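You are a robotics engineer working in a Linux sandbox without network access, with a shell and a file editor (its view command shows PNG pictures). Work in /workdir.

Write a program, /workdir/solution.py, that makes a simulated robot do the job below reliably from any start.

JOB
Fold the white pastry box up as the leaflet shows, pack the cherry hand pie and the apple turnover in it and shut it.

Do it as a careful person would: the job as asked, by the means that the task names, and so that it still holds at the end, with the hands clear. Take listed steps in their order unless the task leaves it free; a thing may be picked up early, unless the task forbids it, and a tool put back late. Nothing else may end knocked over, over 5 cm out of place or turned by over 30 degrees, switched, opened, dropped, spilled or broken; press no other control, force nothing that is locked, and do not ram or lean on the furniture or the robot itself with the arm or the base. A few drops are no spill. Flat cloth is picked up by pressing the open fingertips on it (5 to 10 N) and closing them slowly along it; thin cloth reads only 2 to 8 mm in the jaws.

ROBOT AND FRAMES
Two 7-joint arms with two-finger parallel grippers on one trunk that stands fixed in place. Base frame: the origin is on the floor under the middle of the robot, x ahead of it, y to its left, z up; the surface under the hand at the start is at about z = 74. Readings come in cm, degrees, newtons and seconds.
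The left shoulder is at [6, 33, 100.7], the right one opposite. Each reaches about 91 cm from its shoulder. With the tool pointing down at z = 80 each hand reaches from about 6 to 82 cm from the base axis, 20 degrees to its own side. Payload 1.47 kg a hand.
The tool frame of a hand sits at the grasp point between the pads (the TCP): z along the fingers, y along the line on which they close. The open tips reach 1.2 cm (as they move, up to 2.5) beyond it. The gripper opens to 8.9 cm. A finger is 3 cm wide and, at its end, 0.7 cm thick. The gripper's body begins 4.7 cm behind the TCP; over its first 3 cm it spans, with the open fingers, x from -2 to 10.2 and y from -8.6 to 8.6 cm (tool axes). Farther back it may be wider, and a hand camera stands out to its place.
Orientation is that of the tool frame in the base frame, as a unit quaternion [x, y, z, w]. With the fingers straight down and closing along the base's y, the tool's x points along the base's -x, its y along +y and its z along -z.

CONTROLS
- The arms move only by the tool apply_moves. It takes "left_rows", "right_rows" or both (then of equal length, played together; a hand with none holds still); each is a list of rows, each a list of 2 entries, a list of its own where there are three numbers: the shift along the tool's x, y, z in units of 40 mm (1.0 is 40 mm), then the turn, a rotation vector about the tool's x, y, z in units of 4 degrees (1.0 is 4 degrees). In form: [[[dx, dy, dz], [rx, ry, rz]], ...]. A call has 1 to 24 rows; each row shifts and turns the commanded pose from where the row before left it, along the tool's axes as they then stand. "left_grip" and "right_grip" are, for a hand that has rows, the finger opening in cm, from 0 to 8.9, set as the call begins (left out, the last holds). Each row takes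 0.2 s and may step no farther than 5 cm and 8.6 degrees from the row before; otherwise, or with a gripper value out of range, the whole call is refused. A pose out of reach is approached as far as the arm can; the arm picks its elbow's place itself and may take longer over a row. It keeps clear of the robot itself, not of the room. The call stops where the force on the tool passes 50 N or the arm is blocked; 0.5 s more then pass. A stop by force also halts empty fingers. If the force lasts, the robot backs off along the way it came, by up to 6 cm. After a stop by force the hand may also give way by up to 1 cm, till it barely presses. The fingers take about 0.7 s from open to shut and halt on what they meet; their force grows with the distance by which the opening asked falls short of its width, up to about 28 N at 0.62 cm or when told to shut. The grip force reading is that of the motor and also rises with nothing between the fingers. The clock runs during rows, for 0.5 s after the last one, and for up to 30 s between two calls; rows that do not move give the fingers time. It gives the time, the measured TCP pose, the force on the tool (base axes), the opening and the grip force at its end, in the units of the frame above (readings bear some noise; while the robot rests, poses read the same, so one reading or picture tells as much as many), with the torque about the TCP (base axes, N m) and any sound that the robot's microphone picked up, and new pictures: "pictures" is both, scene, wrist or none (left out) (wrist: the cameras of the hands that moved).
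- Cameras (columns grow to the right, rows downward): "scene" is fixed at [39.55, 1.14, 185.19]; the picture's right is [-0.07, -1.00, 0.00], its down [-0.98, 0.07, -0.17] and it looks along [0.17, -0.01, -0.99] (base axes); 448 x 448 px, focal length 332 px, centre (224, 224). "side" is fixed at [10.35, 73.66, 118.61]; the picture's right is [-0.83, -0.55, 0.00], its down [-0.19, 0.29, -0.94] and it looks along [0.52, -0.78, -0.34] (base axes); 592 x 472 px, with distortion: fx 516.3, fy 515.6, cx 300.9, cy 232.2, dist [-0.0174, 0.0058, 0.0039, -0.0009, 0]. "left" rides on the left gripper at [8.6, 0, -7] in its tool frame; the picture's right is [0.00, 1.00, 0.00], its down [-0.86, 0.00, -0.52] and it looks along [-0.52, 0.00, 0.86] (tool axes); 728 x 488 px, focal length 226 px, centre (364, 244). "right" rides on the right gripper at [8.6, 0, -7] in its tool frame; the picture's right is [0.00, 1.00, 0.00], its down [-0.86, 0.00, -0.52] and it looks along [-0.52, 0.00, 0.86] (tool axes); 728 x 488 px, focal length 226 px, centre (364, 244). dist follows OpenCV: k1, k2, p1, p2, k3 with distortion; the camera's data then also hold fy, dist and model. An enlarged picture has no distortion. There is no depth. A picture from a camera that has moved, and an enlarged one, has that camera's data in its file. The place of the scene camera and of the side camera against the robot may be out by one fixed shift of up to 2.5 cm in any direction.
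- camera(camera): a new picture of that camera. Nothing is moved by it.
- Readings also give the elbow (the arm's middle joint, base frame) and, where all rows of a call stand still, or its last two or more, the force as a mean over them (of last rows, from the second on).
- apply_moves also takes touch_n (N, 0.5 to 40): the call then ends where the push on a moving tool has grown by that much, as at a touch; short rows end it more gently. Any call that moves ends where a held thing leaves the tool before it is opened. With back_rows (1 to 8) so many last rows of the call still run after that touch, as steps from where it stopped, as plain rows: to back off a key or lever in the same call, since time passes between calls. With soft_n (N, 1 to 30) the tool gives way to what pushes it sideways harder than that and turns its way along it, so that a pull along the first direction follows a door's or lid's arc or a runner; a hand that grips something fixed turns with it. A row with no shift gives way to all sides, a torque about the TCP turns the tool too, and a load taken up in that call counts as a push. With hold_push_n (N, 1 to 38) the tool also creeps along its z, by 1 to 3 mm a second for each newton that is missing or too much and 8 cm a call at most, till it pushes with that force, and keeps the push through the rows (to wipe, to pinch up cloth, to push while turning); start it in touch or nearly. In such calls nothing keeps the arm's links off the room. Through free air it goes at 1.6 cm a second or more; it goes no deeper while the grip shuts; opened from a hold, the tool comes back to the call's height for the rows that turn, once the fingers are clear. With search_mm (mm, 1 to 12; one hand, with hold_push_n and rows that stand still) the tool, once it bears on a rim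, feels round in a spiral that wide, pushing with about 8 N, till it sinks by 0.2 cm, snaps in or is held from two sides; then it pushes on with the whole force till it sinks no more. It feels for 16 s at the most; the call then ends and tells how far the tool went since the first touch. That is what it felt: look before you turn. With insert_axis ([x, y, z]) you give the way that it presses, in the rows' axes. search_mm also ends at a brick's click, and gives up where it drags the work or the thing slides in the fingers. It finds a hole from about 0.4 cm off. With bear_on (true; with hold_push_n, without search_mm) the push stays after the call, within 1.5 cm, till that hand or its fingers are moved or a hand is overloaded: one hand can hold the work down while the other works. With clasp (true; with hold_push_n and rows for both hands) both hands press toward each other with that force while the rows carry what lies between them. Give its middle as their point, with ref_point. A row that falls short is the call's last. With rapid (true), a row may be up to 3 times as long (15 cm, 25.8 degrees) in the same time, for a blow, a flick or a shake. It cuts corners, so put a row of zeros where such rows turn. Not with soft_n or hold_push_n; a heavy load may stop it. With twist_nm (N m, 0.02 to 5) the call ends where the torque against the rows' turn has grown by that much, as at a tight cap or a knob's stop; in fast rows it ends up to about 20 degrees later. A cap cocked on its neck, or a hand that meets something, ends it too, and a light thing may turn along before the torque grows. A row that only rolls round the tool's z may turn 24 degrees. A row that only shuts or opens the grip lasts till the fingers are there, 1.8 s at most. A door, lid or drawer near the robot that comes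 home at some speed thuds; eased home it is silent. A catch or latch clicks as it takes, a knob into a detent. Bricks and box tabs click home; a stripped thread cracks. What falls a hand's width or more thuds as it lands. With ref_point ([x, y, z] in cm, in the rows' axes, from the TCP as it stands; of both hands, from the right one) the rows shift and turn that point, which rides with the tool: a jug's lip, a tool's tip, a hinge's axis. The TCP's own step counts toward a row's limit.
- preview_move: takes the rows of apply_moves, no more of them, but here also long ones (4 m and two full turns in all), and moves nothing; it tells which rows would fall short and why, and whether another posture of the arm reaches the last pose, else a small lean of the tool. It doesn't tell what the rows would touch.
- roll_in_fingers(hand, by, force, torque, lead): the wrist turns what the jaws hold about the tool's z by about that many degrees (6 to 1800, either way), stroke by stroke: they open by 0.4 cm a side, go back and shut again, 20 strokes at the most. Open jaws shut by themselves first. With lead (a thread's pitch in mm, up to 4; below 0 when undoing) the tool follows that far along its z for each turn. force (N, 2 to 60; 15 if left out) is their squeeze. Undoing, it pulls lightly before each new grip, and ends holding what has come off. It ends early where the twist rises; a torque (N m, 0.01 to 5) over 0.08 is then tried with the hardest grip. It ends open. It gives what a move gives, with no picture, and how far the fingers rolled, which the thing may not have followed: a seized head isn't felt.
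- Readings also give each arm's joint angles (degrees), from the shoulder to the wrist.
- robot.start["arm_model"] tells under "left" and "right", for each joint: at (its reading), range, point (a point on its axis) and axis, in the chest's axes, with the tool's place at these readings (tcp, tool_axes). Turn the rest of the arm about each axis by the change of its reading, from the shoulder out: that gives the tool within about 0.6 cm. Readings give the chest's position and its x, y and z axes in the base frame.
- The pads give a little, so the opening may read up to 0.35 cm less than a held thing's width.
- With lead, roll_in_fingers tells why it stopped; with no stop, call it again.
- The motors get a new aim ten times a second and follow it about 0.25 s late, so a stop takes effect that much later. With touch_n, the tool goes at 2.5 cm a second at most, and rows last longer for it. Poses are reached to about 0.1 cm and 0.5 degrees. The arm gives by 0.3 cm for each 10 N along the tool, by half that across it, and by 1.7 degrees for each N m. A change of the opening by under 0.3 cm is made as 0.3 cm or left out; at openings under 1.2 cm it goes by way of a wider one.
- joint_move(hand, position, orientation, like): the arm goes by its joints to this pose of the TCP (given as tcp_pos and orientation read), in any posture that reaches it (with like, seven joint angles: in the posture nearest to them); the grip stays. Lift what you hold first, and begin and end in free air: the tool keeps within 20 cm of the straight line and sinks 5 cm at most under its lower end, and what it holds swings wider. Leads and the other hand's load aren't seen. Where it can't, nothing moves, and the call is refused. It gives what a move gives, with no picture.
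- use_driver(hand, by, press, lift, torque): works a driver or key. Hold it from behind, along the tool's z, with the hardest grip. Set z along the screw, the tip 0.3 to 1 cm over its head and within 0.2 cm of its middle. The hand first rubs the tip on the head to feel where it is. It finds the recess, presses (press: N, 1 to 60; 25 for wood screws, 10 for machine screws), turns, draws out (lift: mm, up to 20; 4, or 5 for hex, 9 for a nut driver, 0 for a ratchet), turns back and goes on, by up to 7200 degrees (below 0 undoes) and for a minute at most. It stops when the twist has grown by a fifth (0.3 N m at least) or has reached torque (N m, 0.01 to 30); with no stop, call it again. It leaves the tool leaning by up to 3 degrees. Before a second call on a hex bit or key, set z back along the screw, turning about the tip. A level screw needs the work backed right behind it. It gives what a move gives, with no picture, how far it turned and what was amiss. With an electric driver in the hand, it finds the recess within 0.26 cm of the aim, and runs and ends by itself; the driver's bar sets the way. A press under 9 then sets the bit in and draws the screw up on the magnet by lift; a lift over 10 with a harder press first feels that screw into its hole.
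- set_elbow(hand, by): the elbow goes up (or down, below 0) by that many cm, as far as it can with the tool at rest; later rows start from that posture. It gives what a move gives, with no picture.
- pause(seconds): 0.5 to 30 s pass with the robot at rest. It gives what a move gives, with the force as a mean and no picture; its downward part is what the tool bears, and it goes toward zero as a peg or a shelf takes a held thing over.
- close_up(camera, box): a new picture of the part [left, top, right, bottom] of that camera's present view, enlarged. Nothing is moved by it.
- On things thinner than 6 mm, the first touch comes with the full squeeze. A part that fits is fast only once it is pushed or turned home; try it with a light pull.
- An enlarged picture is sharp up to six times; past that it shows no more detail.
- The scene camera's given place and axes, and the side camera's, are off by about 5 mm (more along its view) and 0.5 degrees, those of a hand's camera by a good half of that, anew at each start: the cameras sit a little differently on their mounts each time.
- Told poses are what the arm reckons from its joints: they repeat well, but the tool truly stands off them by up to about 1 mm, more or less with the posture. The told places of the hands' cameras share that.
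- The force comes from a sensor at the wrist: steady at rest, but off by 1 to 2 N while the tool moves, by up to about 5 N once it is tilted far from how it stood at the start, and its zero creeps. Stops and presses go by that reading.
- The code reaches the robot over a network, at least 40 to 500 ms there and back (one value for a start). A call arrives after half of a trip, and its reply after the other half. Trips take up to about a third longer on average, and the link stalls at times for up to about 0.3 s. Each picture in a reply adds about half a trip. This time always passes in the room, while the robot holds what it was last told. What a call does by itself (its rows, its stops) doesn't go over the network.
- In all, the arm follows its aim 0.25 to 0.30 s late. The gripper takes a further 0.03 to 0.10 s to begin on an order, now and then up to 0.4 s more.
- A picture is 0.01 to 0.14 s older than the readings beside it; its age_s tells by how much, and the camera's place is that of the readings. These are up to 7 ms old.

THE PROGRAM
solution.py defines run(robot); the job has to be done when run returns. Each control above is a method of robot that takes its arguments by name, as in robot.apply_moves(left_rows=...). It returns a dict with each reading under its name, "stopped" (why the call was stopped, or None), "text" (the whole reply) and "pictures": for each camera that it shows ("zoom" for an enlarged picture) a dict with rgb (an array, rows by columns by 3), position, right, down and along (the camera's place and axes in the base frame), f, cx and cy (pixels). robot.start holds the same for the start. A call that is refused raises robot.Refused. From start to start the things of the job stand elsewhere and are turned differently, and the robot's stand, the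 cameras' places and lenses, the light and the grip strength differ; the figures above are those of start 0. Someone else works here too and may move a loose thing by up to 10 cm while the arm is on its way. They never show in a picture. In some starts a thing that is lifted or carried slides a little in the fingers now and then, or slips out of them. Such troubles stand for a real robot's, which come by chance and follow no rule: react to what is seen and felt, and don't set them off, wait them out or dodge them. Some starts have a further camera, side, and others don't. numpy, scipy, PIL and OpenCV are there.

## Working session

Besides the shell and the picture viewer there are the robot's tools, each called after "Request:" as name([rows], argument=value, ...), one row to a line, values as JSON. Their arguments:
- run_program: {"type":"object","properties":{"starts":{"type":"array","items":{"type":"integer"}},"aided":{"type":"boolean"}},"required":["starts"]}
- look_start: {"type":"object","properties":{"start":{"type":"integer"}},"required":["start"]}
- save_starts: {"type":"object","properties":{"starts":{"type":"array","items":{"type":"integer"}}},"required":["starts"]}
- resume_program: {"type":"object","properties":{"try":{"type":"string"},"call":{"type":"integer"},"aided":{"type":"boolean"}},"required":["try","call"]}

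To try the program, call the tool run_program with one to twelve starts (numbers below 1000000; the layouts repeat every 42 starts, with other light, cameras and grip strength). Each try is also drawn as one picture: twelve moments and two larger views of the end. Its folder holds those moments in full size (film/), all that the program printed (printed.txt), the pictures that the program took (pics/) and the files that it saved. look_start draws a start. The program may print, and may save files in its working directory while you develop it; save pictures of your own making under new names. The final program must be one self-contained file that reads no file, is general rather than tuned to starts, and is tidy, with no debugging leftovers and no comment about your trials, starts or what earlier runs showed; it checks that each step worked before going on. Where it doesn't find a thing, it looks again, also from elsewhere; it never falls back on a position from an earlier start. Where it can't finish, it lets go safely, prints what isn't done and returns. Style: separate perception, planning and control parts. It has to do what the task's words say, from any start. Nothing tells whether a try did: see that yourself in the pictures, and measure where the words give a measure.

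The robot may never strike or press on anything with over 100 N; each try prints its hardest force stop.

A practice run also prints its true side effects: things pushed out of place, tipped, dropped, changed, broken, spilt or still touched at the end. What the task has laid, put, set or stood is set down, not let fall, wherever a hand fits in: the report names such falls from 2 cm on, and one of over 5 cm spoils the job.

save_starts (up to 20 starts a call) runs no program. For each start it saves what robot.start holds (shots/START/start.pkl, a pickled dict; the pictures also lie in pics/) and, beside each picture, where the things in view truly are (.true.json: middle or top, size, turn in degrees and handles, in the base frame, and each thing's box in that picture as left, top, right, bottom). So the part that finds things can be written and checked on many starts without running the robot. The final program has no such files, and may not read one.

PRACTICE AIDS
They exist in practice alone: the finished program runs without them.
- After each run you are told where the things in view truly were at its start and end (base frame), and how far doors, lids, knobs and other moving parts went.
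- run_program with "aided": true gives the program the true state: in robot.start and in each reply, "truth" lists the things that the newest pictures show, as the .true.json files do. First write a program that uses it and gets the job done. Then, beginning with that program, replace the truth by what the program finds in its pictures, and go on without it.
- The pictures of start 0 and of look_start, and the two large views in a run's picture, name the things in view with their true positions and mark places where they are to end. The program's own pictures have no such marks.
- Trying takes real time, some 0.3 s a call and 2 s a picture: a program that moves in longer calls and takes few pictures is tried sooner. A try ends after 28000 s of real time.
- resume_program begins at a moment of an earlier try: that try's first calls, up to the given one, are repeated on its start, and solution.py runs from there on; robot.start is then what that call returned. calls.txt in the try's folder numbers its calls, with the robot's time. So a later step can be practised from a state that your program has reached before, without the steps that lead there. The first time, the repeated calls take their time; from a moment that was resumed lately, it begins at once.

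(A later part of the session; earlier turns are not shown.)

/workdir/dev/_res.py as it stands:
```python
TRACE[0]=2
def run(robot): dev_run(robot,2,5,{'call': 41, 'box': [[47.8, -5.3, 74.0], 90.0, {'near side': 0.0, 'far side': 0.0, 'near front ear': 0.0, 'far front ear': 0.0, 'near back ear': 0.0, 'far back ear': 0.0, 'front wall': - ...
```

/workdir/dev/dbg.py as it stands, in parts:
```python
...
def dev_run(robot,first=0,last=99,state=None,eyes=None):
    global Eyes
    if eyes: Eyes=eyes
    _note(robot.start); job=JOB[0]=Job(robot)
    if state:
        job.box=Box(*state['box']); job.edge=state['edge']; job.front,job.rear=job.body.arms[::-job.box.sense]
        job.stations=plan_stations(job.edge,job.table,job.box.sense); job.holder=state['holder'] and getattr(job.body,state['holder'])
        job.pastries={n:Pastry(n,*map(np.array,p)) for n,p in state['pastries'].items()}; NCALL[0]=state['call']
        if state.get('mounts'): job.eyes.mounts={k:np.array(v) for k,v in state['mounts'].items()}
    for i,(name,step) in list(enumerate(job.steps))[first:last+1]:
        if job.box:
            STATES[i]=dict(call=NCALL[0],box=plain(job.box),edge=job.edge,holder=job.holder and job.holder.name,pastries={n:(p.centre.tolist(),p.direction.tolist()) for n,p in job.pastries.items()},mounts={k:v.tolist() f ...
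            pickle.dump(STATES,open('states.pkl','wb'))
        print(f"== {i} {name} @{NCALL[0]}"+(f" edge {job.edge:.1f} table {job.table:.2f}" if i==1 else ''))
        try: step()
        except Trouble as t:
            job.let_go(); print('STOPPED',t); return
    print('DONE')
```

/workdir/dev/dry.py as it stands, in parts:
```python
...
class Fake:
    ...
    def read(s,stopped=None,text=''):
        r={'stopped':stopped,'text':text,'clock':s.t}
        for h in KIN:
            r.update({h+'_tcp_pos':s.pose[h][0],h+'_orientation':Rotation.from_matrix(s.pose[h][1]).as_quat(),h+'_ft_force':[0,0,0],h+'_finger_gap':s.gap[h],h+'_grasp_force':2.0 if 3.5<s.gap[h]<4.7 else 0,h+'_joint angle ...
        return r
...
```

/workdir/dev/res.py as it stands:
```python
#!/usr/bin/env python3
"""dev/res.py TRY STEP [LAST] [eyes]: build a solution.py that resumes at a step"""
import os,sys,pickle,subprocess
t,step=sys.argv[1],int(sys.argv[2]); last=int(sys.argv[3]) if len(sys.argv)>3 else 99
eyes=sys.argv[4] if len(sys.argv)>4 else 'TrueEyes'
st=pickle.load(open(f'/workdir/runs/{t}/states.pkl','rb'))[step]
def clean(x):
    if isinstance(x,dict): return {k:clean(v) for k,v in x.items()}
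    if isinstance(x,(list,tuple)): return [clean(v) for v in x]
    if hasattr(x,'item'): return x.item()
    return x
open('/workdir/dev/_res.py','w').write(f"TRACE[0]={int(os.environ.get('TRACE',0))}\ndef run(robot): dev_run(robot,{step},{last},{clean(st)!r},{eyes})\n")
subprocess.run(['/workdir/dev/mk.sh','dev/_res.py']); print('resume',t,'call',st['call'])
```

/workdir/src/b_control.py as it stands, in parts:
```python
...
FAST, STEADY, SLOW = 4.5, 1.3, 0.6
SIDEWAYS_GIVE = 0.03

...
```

Request:
resume_program(try="035_start4", call=41, aided=true)

```text
start 4: the program ran to its end; ended at 477 s after 152 calls; force stops 0; side effects: none; picture: runs/038_start4/film.png
truly, at the start (base frame, cm): white pastry box middle [57.3, 5.6, 74.1], turned 1.0 degrees; cherry hand pie middle [65.4, 49.8, 75.0], turned 150.0 degrees; white pastry box inside top [57.3, 5.7, 74.2], turned 1.0 degrees; apple turnover middle [78.4, -24.9, 75.0], turned -129.0 degrees
truly, at the end (base frame, cm): white pastry box middle [49.3, -6.9, 74.1], turned -2.0 degrees; cherry hand pie middle [65.4, 49.8, 75.0], turned 150.0 degrees; white pastry box inside top [49.3, -6.8, 74.2], turned -2.0 degrees; apple turnover middle [78.4, -24.9, 75.0], turned -129.0 degrees; white pastry box wall top middle [49.0, -15.6, 79.5], turned to 87.0 degrees (shut 90.0, open 0.0); white pastry box front wall middle [49.0, -15.9, 76.8], turned to 89.5 degrees (shut 90.0, open 0.0); white pastry box inner wall middle [49.0, -15.3, 76.9], turned to 92.2 degrees (shut 90.0, open 0.0); white pastry box left front ear middle [42.8, -15.4, 76.8], turned to 89.6 degrees (shut 90.0, open 0.0); white pastry box right front ear middle [55.1, -15.8, 76.7], turned to 89.6 degrees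 (shut 90.0, open 0.0); white pastry box lid middle [50.0, 16.1, 74.2], turned to -1.9 degrees (shut 90.0, open 0.0); white pastry box left back ear middle [43.3, 2.6, 76.8], turned to 78.5 degrees (shut 90.0, open 0.0); white pastry box right back ear middle [55.8, 2.1, 76.7], turned to 80.3 degrees (shut 90.0, open 0.0); white pastry box back wall middle [49.6, 4.8, 74.2], turned to 1.6 degrees (shut 90.0, open 0.0); white pastry box left lid wing middle [39.1, 16.8, 74.2], turned to 0.1 degrees (shut 90.0, open 0.0); white pastry box left side middle [40.2, -6.6, 76.8], turned to 90.0 degrees (shut 90.0, open 0.0); white pastry box right lid wing middle [60.9, 16.1, 74.2], turned to 1.2 degrees (shut 90.0, open 0.0)
truly, parts that move: white pastry box wall top turns from 90 (shut) to 0 (open) degrees: -0 at the start, -0.1 to 88.4 on the way, 87 at the end; white pastry box front wall turns from 90 (shut) to 0 (open) degrees: -0 at the start, -0.2 to 90.6 on the way, 89.5 at the end; white pastry box inner wall turns from 90 (shut) to 0 (open) degrees: 0.1 at the start, 0 to 140.9 on the way, 92.2 at the end; white pastry box lid turns from 90 (shut) to 0 (open) degrees: 0 at the start, -2.4 to 6.5 on the way, -1.9 at the end; white pastry box back wall turns from 90 (shut) to 0 (open) degrees: -0 at the start, -0 to 19.2 on the way, 1.6 at the end; white pastry box left lid wing turns from 90 (shut) to 0 (open) degrees: 0.1 at the start, 0.1 to 0.1 on the way, 0.1 at the end; white pastry box left front ear turns from 90 (shut) to 0 (open) degrees: 0 at the start, -70.6 to 148.5 on the way, 89.6 at the end; white pastry box left back ear turns from 90 (shut) to 0 (open) degrees: 0 at the start, -70.5 to 142.8 on the way, 78.5 at the end
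. ] gap 0.00/23.2 n=2 | (49.3,-6.5,88)  
   167 F tip [ -1.7 -14.1  22.5] f [ 0.1 -0.1 -0.1] gap 0.00/22.2 n=9 | (49.3,-6.5,88)  
[168] 416s (49.3,-6.6,88) NS=90 FS=91 NFE=88 FFE=89
   169 F tip [  5.1 -19.3   7.7] f [0.2 0.1 0.2] gap 5.00/0.0 n=5 | (49.3,-6.6,88)  
   170 F tip [  5.  -19.3   6.1] f [ 0.  -0.2  0.2] gap 5.00/0.1 n=3 | (49.3,-6.6,88)  
   171 F tip [ 5.  -7.8  4.1] f [0.5 0.  1.8] gap 5.03/0.3 n=24 | (49.3,-6.6,88) FW=90 WT=12 IW=91 
   172 F tip [ 5.1 -7.6  2.2] f [ 0.2 -0.2  1.3] gap 5.00/0.4 n=5 | (49.3,-6.6,88) IW=123 
   173 F tip [ 4.9 -7.7  2. ] f [0.7 0.9 0.5] gap 4.05/0.7 n=3 | (49.3,-6.6,88) IW=132 
   174 F tip [ 5.  -8.   1.7] f [-0.4  1.6 -0.3] gap 3.09/0.7 n=3 | (49.3,-6.6,88) IW=141 
   175 F tip [ 5.1 -8.2  1.6] f [ 0.9  4.7 -1.3] gap 2.04/2.3 n=3 | (49.3,-6.6,88) WT=21 
   176 F tip [ 5.  -8.5  1.5] f [ 0.4  2.7 -0.4] gap 1.29/1.5 n=3 | (49.3,-6.6,88) WT=37 IW=132 stopped in row 3 (right hand): the held thing left the tool;
   177 F tip [ 5.  -8.6  1.5] f [-0.4  3.3 -0.5] gap 1.33/1.5 n=3 | (49.3,-6.6,88)  
   178 F tip [ 4.9 -8.8  1.4] f [0.2 3.2 0.1] gap 0.71/3.5 n=3 | (49.3,-6.6,88) WT=51 IW=127 
   179 R tip [-7.3  1.9 10.7] f [ 0.7 -0.6 -0.4] gap 0.00/22.9 n=24 | (49.3,-6.8,88) WT=54 
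   180 R tip [-5.6 -8.2  5.7] f [ 0.9 -0.5  0.6] gap 0.00/22.3 n=7 | (49.3,-6.8,88)  
   181 R tip [-5.5 -8.2  5.7] f [ 0.7 -0.1  0.8] gap 0.00/23.3 n=12 | (49.3,-6.8,88)  stopped in row 3 (left hand): the force on the tool changed 
   182 R tip [-5.6 -8.2  5.6] f [-0.3  0.9  4.7] gap 0.00/22.8 n=3 | (49.3,-6.9,88)  
   183 R tip [-5.6 -8.2  5.6] f [-1.   0.6  7.8] gap 0.00/23.3 n=3 | (49.3,-6.9,88)  
   184 R tip [-5.6 -8.3  5.6] f [-1.8  1.9 12.4] gap 0.00/22.8 n=3 | (49.3,-6.9,88)  
   185 R tip [-5.5 -8.4  5.6] f [-1.8  3.5 16.7] gap 0.00/22.4 n=3 | (49.3,-6.9,88) WT=59 IW=121 
   186 R tip [-5.5 -8.4  5.5] f [-2.5  5.1 19.1] gap 0.00/22.1 n=3 | (49.2,-6.9,88) WT=73 IW=107 
   187 R tip [-5.5 -8.4  5.3] f [-3.3  6.  22.3] gap 0.00/22.9 n=3 | (49.2,-6.9,89) WT=88 IW=92 
  !! 187 heard: click, click
   188 R tip [-7.9  1.4 10.8] f [ 0.8 -0.5 -0.5] gap 0.00/22.7 n=8 | (49.3,-6.8,88)  
   189 F tip [ 5.  -9.   1.4] f [ 0.1  0.  -0.1] gap 3.03/0.1 n=2 | (49.3,-6.9,88)  
   190 F tip [ 5.  -9.   9.4] f [ 0.   0.  -0.1] gap 3.03/0.0 n=2 | (49.3,-6.9,88)  
   191 R tip [-1.6 20.1 22.5] f [ 0.2 -0.2  0.3] gap 0.00/22.3 n=14 F tip [ -1.6 -13.9  22.6] f [-0.1 -0.   0.1] gap 0.00/20.7 n=14 | (49.3,-6.9,88)  
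[193] 475s (49.3,-6.9,88) WT=87
DONE
```

```bash
cd /workdir && grep -n -A2 -E "n=4 \|" runs/038_start4/printed.txt | grep -E "f \[.* (1[0-9]|2[0-9])\.[0-9]\]" | cut -c1-140 | head -20; grep -E "^\[|^==" runs/038_start4/printed.txt; sed -n '/== 5/,/ 167 /p' runs/038_start4/printed.txt | cut -c1-150 | tail -12
```

```text
18:   59 R tip [0.4 3.5 0.6] f [-4.   5.3 17.4] gap 0.00/22.0 n=4 | (48.2,-5.5,90)  
19-   60 R tip [0.4 3.4 0.6] f [-3.6  4.1 18.5] gap 0.00/21.1 n=3 | (48.2,-5.5,90)  
32:   73 F tip [ 0.2 -3.6  0.7] f [-5.2 -5.9 19.3] gap 0.00/21.9 n=4 | (48.4,-5.4,89)  
33-   74 F tip [ 0.2 -3.6  0.7] f [-3.  -3.  19.5] gap 0.00/21.7 n=3 | (48.4,-5.4,89)  
61:   101 R tip [0.3 3.5 0.6] f [-4.5  6.2 18.6] gap 0.00/22.2 n=4 | (48.7,-5.6,90)  
62-   102 R tip [0.3 3.5 0.6] f [-3.2  4.  20.4] gap 0.00/22.1 n=3 | (48.7,-5.7,89)  
83:   122 F tip [  0.1 -12.7   0.2] f [-3.9 -3.3 15.4] gap 0.00/22.3 n=4 | (48.9,-5.7,89)  
84-   123 F tip [  0.1 -12.7   0.2] f [-3.4 -1.3 15.1] gap 0.00/22.7 n=3 | (48.9,-5.7,89)  
100:   140 R tip [0.4 3.4 0.6] f [-3.9  6.1 17.6] gap 0.00/21.9 n=4 | (49.2,-6.3,89)  
101-   141 R tip [0.4 3.4 0.6] f [-2.4  3.6 19.5] gap 0.00/21.7 n=3 | (49.3,-6.3,89)  
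== 2 folding the sides up @41
[47] 95s (47.9,-5.3,90) 
[56] 122s (47.9,-5.1,89) 
[62] 135s (48.2,-5.5,90) 
[69] 157s (48.3,-5.6,89) FS=91 FFE=-38 FBE=-39
[76] 174s (48.4,-5.4,89) 
[83] 198s (48.5,-5.3,89) 
== 3 turning the ears in @83
[90] 218s (48.5,-5.3,89) NS=83
[97] 236s (48.5,-5.3,89) FS=85
[104] 254s (48.7,-5.7,89) 
[111] 272s (48.8,-5.8,89) NS=79 NFE=82
[118] 291s (48.8,-5.8,89) FS=80
== 4 raising the front wall @118
[125] 307s (48.9,-5.7,89) 
[137] 336s (48.9,-5.9,89) 
[143] 350s (49.3,-6.3,89) 
[149] 369s (49.3,-6.4,89) 
== 5 locking the inner wall @149
[158] 391s (49.3,-6.5,88) 
[168] 416s (49.3,-6.6,88) NS=90 FS=91 NFE=88 FFE=89
[193] 475s (49.3,-6.9,88) WT=87
   156 F tip [  0.  -13.8  11.4] f [ 0.1 -0.4 -0.2] gap 4.01/0.0 n=3 | (49.3,-6.5,88)  
   157 F tip [ -1.7 -14.1  22.5] f [-0.3 -0.  -0.3] gap 0.00/22.8 n=3 | (49.3,-6.5,88)  
[158] 391s (49.3,-6.5,88) 
   159 F tip [-13.4  -4.    4.6] f [ 0.  -0.1  0. ] gap 0.00/22.4 n=8 | (49.4,-6.5,88)  
   160 F tip [-13.1  -4.    3. ] f [ 0.  -0.1  0. ] gap 0.00/22.7 n=3 | (49.4,-6.5,88)  
   161 F tip [-10.5  -4.    3. ] f [-2.8 -1.1  1.1] gap 0.00/21.6 n=13 | (49.4,-6.5,88) NS=91 NFE=89 
   162 F tip [-12.   -4.    3.1] f [ 0.  -0.2 -0.1] gap 0.00/22.1 n=2 | (49.4,-6.5,88)  
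   163 F tip [13.1 -4.   4.4] f [0.2 0.  0.1] gap 0.00/22.2 n=10 | (49.4,-6.5,88)  
   164 F tip [13.2 -4.   3.1] f [-0.2 -0.4  0.1] gap 0.00/22.6 n=3 | (49.4,-6.5,88)  
   165 F tip [10.6 -4.   3.1] f [ 4.6 -0.8 -0.1] gap 0.00/22.3 n=13 | (49.3,-6.5,88) FS=91 FFE=89 
   166 F tip [12.  -3.9  2.9] f [0.1 0.  0. ] gap 0.00/23.2 n=2 | (49.3,-6.5,88)  
   167 F tip [ -1.7 -14.1  22.5] f [ 0.1 -0.1 -0.1] gap 0.00/22.2 n=9 | (49.3,-6.5,88)  
```

```bash
cd /workdir && sed -i 's/SIDEWAYS_GIVE = 0.03/SIDEWAYS_GIVE = 0.06/' src/b_control.py && python3 - <<'EOF'
p='/workdir/dev/dbg.py'; s=open(p).read()
s=s.replace("""    for i,(name,step) in list(enumerate(job.steps))[first:last+1]:
        if job.box:
""","""    for i,(name,step) in list(enumerate(job.steps+[('end',None)]))[first:last+2]:
        if job.box:
""").replace("""        print(f"== {i} {name}""","""        if i>last or step is None: break
        print(f"== {i} {name}""")
open(p,'w').write(s)
EOF
TRACE=2 dev/res.py 038_start4 5
```

```text
resume 038_start4 call 149
```

Request:
resume_program(try="038_start4", call=149, aided=true)

```text
start 4: the program ran to its end; ended at 721 s after 139 calls; force stops 1, the hardest at 50 N; side effects: none; picture: runs/039_start4/film.png
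truly, at the start (base frame, cm): white pastry box middle [57.3, 5.6, 74.1], turned 1.0 degrees; cherry hand pie middle [65.4, 49.8, 75.0], turned 150.0 degrees; white pastry box inside top [57.3, 5.7, 74.2], turned 1.0 degrees; apple turnover middle [78.4, -24.9, 75.0], turned -129.0 degrees
truly, at the end (base frame, cm): white pastry box middle [48.7, -1.6, 74.1], turned 1.0 degrees; cherry hand pie middle [65.4, 49.8, 75.0], turned 150.0 degrees; white pastry box inside top [48.7, -1.5, 74.2], turned 1.0 degrees; apple turnover middle [78.4, -24.9, 75.0], turned -129.0 degrees; white pastry box left back ear middle [42.2, 6.8, 76.8], turned to 93.2 degrees (shut 90.0, open 0.0); white pastry box left lid wing middle [39.5, 20.9, 79.0], turned to 94.4 degrees (shut 90.0, open 0.0); white pastry box lid middle [48.1, 21.1, 76.8], turned to -1.9 degrees (shut 90.0, open 0.0); white pastry box right back ear middle [54.6, 7.1, 76.7], turned to 94.3 degrees (shut 90.0, open 0.0); white pastry box back wall middle [48.4, 10.0, 74.7], turned to 12.4 degrees (shut 90.0, open 0.0); white pastry box right lid wing middle [59.0, 21.8, 76.9], turned to 0.0 degrees (shut 90.0, open 0.0); white pastry box left side middle [39.6, -1.8, 76.8], turned to 90.1 degrees (shut 90.0, open 0.0); white pastry box right side middle [57.7, -1.4, 76.8], turned to 91.2 degrees (shut 90.0, open 0.0); white pastry box lid flap middle [47.8, 31.8, 78.8], turned to 0.3 degrees (shut 90.0, open 0.0); white pastry box wall top middle [48.9, -10.3, 79.5], turned to 84.6 degrees (shut 90.0, open 0.0); white pastry box inner wall middle [48.9, -10.1, 76.9], turned to 94.7 degrees (shut 90.0, open 0.0); white pastry box front wall middle [48.9, -10.6, 76.8], turned to 89.5 degrees (shut 90.0, open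 0.0)
truly, parts that move: white pastry box wall top turns from 90 (shut) to 0 (open) degrees: -0 at the start, -0.1 to 88.8 on the way, 84.6 at the end; white pastry box front wall turns from 90 (shut) to 0 (open) degrees: -0 at the start, -0.2 to 90.6 on the way, 89.5 at the end; white pastry box inner wall turns from 90 (shut) to 0 (open) degrees: 0.1 at the start, 0 to 140.7 on the way, 94.7 at the end; white pastry box lid turns from 90 (shut) to 0 (open) degrees: 0 at the start, -2.3 to 11.7 on the way, -1.9 at the end; white pastry box back wall turns from 90 (shut) to 0 (open) degrees: -0 at the start, -0 to 85.3 on the way, 12.4 at the end; white pastry box left lid wing turns from 90 (shut) to 0 (open) degrees: 0.1 at the start, 0.1 to 167.9 on the way, 94.4 at the end; white pastry box left front ear turns from 90 (shut) to 0 (open) degrees: 0 at the start, -70.6 to 148.5 on the way, 89.6 at the end; white pastry box left back ear turns from 90 (shut) to 0 (open) degrees: 0 at the start, -70.5 to 165.7 on the way, 93.2 at the end
 0.00/22.9 n=11 | (48.5,-1.8,90)  
   269 F tip [-2.1 19.2  2.7] f [-0.2 -0.6 -0.1] gap 0.00/23.0 n=4 | (48.5,-1.8,90)  
   270 R tip [14.3 33.9  2.5] f [ 0.4 -1.1  0.1] gap 0.00/22.7 n=9 | (48.5,-1.8,90)  
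   271 R tip [14.4 34.1  1. ] f [-0.2 -1.1  0.6] gap 0.00/23.0 n=3 | (48.5,-1.8,90)  
   272 R tip [14.1 27.   0.7] f [ 0.1 -0.8 -0.2] gap 0.00/22.5 n=8 | (48.5,-1.8,90)  
   273 F tip [-1.9 19.6  0.9] f [-1.1  0.1  1.3] gap 0.00/23.0 n=7 | (48.3,-1.5,91) FWG=4 
   274 F tip [-1.8 20.   0.2] f [-1.2 -5.2  9.3] gap 0.00/22.4 n=4 | (48.7,-1.3,91) FWG=0 
   275 F tip [-1.8 20.   0.2] f [-1.2 -3.9 13.9] gap 0.00/22.2 n=3 | (48.7,-1.2,91)  
   276 R tip [ 7.4 27.   1.2] f [ 0.3 -0.6  0.3] gap 0.00/22.8 n=24 | (48.7,-1.2,91)  
   277 R tip [ 7.2 27.   0.6] f [ 0.3 -0.8  0.4] gap 0.00/22.5 n=10 | (48.7,-1.2,91)  
   278 R tip [11.3 27.   2.5] f [-0.1 -0.9 -0.3] gap 0.00/23.0 n=12 | (48.7,-1.2,91)  
   279 R tip [11.4 28.6 15.4] f [ 0.2 -1.1  0. ] gap 0.00/22.0 n=3 | (48.7,-1.2,91)  
   280 F tip [-2.2 17.1  5.7] f [-0.3 -0.1 -0.3] gap 0.00/22.9 n=10 | (48.7,-1.6,91)  
   281 R tip [-1.6 20.  22.6] f [ 0.  -0.7  0. ] gap 0.00/22.8 n=11 F tip [ -1.5 -13.8  22.8] f [-0.4 -0.3  0.1] gap 0.00/22.6 n=11 | (48.7,-1.6,91)  
[283] 707s (48.7,-1.6,91) BW=12 FWG=0
   284 F tip [-1.4 17.3 14.1] f [ -0.3 -22.9   0.3] gap 0.00/22.7 n=11 | (48.7,-1.6,91)  
  !! 284 right hand out of reach, : row 9 (row 9: the arm would meet the other arm; short by 0.6 cm and 0.0 degrees)
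Trying again, as the right hand did not get where it was sent.
   285 F tip [-1.5 17.2 13.6] f [  0.1 -22.1  -3.4] gap 2.89/0.2 n=3 | (48.7,-1.6,91)  
   286 F tip [-1.1 16.3 14.9] f [-0.5 -3.1 -1.3] gap 2.96/0.1 n=8 | (48.7,-1.6,91)  stopped in row 5 (right hand): the arm was blocked (hand on 
  !! 286 right hand out of reach, : row 4 (row 4: the arm would meet the other arm; short by 1.7 cm and 0.0 degrees)
   287 F tip [-1.  16.1 14.6] f [-0.5 -4.1 -3.8] gap 4.08/0.0 n=3 | (48.7,-1.6,91)  
   288 F tip [-0.3 14.7 18.2] f [ 0.8 -1.2  0.6] gap 4.15/0.1 n=8 | (48.7,-1.6,91)  stopped in row 6 (left hand): the force on the tool passed i
The hands are not clear, as a move was stopped: stopped in row 6 (left hand): the force on the tool passed its limit at 50 N (the readings are from after the stop) (hand on the other arm); the commanded pose is now the measured one.
STOPPED a move was stopped: stopped in row 5 (right hand): the arm was blocked (hand on the other arm); the commanded pose is now the measured one
```

```bash
cd /workdir && sed -n '/== 6/,/ 269 /p' runs/039_start4/printed.txt | cut -c1-175 | sed 's/gap 0.00\/[0-9.]* //g'
```

```text
== 6 raising the back wall @193
   194 F tip [-0.2 -4.   2.6] f [-0.2 -0.1  0. ] n=15 | (49.7,-6.7,88)  
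   195 F tip [ 0.  -4.   1.1] f [ 0.2 -0.2 -0.2] n=3 | (49.7,-6.7,88)  
   196 F tip [ 0.2 -3.8  0.7] f [-5.5 -5.  19.5] n=4 | (49.8,-6.7,88)  
   197 F tip [ 0.3 -3.8  0.7] f [-0.9 -0.6 20.9] n=3 | (49.8,-6.7,88)  
   198 R tip [-1.6 20.1 22.6] f [ 0.4 -0.4  0.3] n=1 | (49.8,-6.7,88)  
[199] 488s (49.8,-6.7,88) 
   200 R tip [-7.6 12.6  4.5] f [ 0.4 -0.5  0.3] n=5 | (49.8,-6.7,88)  
   201 R tip [-7.7 12.4  3. ] f [ 0.3 -0.5  0.1] n=3 | (49.8,-6.7,88)  
   202 R tip [-6.5  5.6  3.1] f [ 0.3 -0.8  0.5] n=23 | (49.8,-6.7,88) NBE=166 
   203 R tip [-5.8 10.6  3.1] f [ 0.2 -0.3  0.4] n=9 | (49.8,-6.7,88) NBE=94 
   204 R tip [-1.5 19.9 22.5] f [-0.1 -0.8  0.3] n=6 | (49.8,-6.7,88)  
[205] 504s (49.8,-6.7,88) 
   206 R tip [ 7.6 12.7  4.6] f [ 0.5 -0.6  0.6] n=7 | (49.8,-6.7,88)  
   207 R tip [ 7.4 12.5  3. ] f [-0.3 -0.6  0.3] n=3 | (49.8,-6.7,88)  
   208 R tip [6.6 5.5 3.1] f [-0.1 -0.9  0.5] n=23 | (49.8,-6.7,88) FBE=167 
   209 R tip [ 5.7 10.6  3.1] f [-0.1 -0.4  0.4] n=9 | (49.8,-6.7,88) FBE=95 
   210 R tip [-1.7 19.7 22.5] f [-0.5 -1.6  0.4] n=7 | (49.8,-6.7,88)  
[211] 521s (49.8,-6.7,88) 
   212 R tip [-1.5 20.3 22.6] f [-0.2 -1.   0.5] n=16 F tip [ -1.8 -13.9  21.5] f [ 0.1  0.3 -0.2] n=16 | (49.7,-6.6,88)  
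[214] 526s (49.7,-6.6,88) 
   215 R tip [-1.7 24.  30.5] f [ 0.3 -0.6  0.6] n=3 | (49.7,-6.6,88)  
   216 F tip [-0.  -8.7  7.5] f [-0.6 -0.  -0.1] gap 4.01/0.0 n=5 | (49.7,-6.6,88)  
   217 F tip [ 0.  -8.8  2.5] f [-0.1 -0.1 -0.2] gap 4.01/0.1 n=3 | (49.7,-6.6,88)  
   218 F tip [ 0.  -8.8  2.6] f [-0.4 -0.   0. ] gap 0.65/27.8 n=1 | (49.7,-6.6,88)  
   219 F tip [ -2.5 -28.    2.6] f [0.2 0.  0.1] gap 0.65/27.4 n=14 | (46.1,-25.8,90)  
   220 F tip [ -2.5 -28.1   2.6] f [-0.1  0.1 -0.2] gap 2.96/0.0 n=1 | (46.1,-25.8,90)  
   221 F tip [ -2.5 -28.1   8.5] f [-0.3 -0.   0. ] gap 2.96/0.2 n=2 | (46.1,-25.8,90)  
   222 R tip [-1.6 20.2 22.6] f [ 0.1 -0.8  0.5] n=8 F tip [ -1.6 -14.   22.5] f [-0.1 -0.   0. ] n=8 | (46.1,-25.8,90)  
[224] 548s (46.1,-25.8,90) 
   225 F tip [-0.  -4.   2.6] f [-0.1 -0.2  0. ] n=15 | (46.1,-25.8,90)  
   226 F tip [-0.  -4.   1.1] f [-0.1 -0.  -0.3] n=3 | (46.1,-25.8,90)  
   227 F tip [ 0.1 -3.8  0.7] f [-6.8 -2.9 21.8] n=4 | (46.2,-25.8,90)  
   228 F tip [ 0.1 -3.8  0.7] f [-0.5 -0.4 19.1] n=3 | (46.2,-25.8,90)  
   229 R tip [-1.6 20.1 22.5] f [ 0.3 -0.5  0.6] n=1 | (46.2,-25.8,90)  
[230] 561s (46.2,-25.8,90) 
   231 R tip [-13.3  32.3  -1. ] f [ 0.5 -0.5 -0.6] n=14 | (46.2,-25.8,90)  
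   232 R tip [-13.5  32.3  -2.5] f [ 0.3 -1.1 -1. ] n=3 | (46.2,-25.8,90)  
   233 R tip [-12.3  17.1  16.6] f [ 0.7 -0.2 -1.2] n=24 | (46.2,-25.8,90) LID=12 
   234 R tip [-12.3   9.5  18. ] f [ 0.3 -0.5 -0.9] n=22 | (46.2,-25.8,90) BW=85 
   235 R tip [-12.4  26.    9.4] f [ 0.6 -1.1 -0.9] n=21 | (46.2,-25.8,90) LID=-0 
   236 R tip [-15.4  30.9   9.3] f [ 0.5 -0.9 -1.2] n=2 | (46.2,-25.8,90) BW=27 
   237 R tip [-1.6 20.  22.6] f [ 0.2 -1.   0.3] n=14 | (46.2,-25.8,90)  
[238] 592s (46.2,-25.8,90) 
== 7 folding the lid's wings and flap @238
   239 R tip [-1.6 20.  22.4] f [ 0.4 -0.4  0.3] n=16 F tip [ -1.8 -13.9  21.7] f [ 0.1  0.  -0.4] n=16 | (46.1,-25.8,90)  
[241] 597s (46.1,-25.8,90) 
   242 F tip [ 2.  17.   7.1] f [-0.2 -0.2 -0.4] n=11 | (46.1,-25.8,90)  
   243 F tip [ 2.  19.3  2.8] f [-0.1 -0.1  0. ] n=5 | (46.1,-25.7,90) BW=22 
   244 R tip [-16.3  26.9   1.8] f [ 0.3 -0.7  0.2] n=9 | (46.1,-25.7,90)  
   245 R tip [-16.3  27.    0.4] f [-0.1 -0.5  0.1] n=3 | (46.1,-25.7,90)  
   246 R tip [-13.8  27.    0. ] f [-0.1 -0.6 -0.1] n=3 | (46.1,-25.7,90)  
   247 F tip [ 2.  19.6  1. ] f [ 0.6 -0.5  2. ] n=7 | (46.3,-25.2,90) LID=2 NW=6 
   248 F tip [ 2.2 19.8  0.2] f [-0.7 -4.6  9.2] n=4 | (45.8,-24.9,88) NW=15 
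   249 F tip [ 2.2 19.8  0.2] f [-2.  -2.4 14.8] n=3 | (45.8,-24.9,88)  
   250 R tip [-7.2 26.9  1.4] f [ 0.2 -1.4  3.4] n=24 | (45.9,-24.9,88) NW=153 
   251 R tip [-7.1 27.   0.7] f [ 0.7 -0.3  2.8] n=10 | (45.9,-24.9,88) NW=168 
   252 R tip [-11.4  27.    2.4] f [ 0.4 -0.6 -0.1] n=12 | (45.9,-24.9,88) NW=95 
   253 R tip [-12.9  27.   15.3] f [ 0.4 -0.4 -0.1] n=3 | (45.9,-24.9,88)  
   254 F tip [ 1.7 17.3  6.1] f [-0.4 -0.1 -0.5] n=10 | (45.8,-25.6,88)  
   255 R tip [-1.5 20.1 22.6] f [ 0.  -0.5  0.3] n=11 F tip [ -1.4 -14.1  22.5] f [ 0.  -0.2  0. ] n=11 | (45.8,-25.6,88)  
[257] 639s (45.8,-25.6,88) 
   258 R tip [-0.8 47.8 30.5] f [ 0.  -0.9  0.1] n=11 | (45.8,-25.6,88)  
   259 F tip [ 0.1 -8.7  7.5] f [ 0.  -0.1 -0.1] gap 4.01/0.0 n=5 | (45.8,-25.6,88)  
   260 F tip [-0.1 -8.7  2.6] f [-0.2 -0.1 -0.3] gap 4.01/0.2 n=3 | (45.8,-25.6,88)  
   261 F tip [-0.1 -8.8  2.6] f [-0.3 -0.2  0. ] gap 0.65/28.0 n=1 | (45.8,-25.6,88)  
   262 F tip [ 2.2 15.   2.6] f [ 0.4 -0.8  0.3] gap 0.65/27.8 n=16 | (48.6,-1.9,90)  
   263 F tip [ 2.1 15.1  2.6] f [-0.2 -0.4 -0.3] gap 2.96/0.1 n=1 | (48.5,-1.8,90)  
   264 F tip [ 2.1 15.   8.6] f [-0.5 -0.1 -0.4] gap 2.96/0.1 n=2 | (48.5,-1.8,90)  
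   265 R tip [-1.6 20.1 22.5] f [ 0.6 -1.   0. ] n=5 F tip [ -1.5 -14.   22.6] f [-0.1 -0.5  0.6] n=5 | (48.5,-1.8,90)  
[267] 660s (48.5,-1.8,90) 
   268 F tip [-2.2 17.8  6.3] f [-0.1 -0.3 -0.4] n=11 | (48.5,-1.8,90)  
   269 F tip [-2.1 19.2  2.7] f [-0.2 -0.6 -0.1] n=4 | (48.5,-1.8,90)  
```

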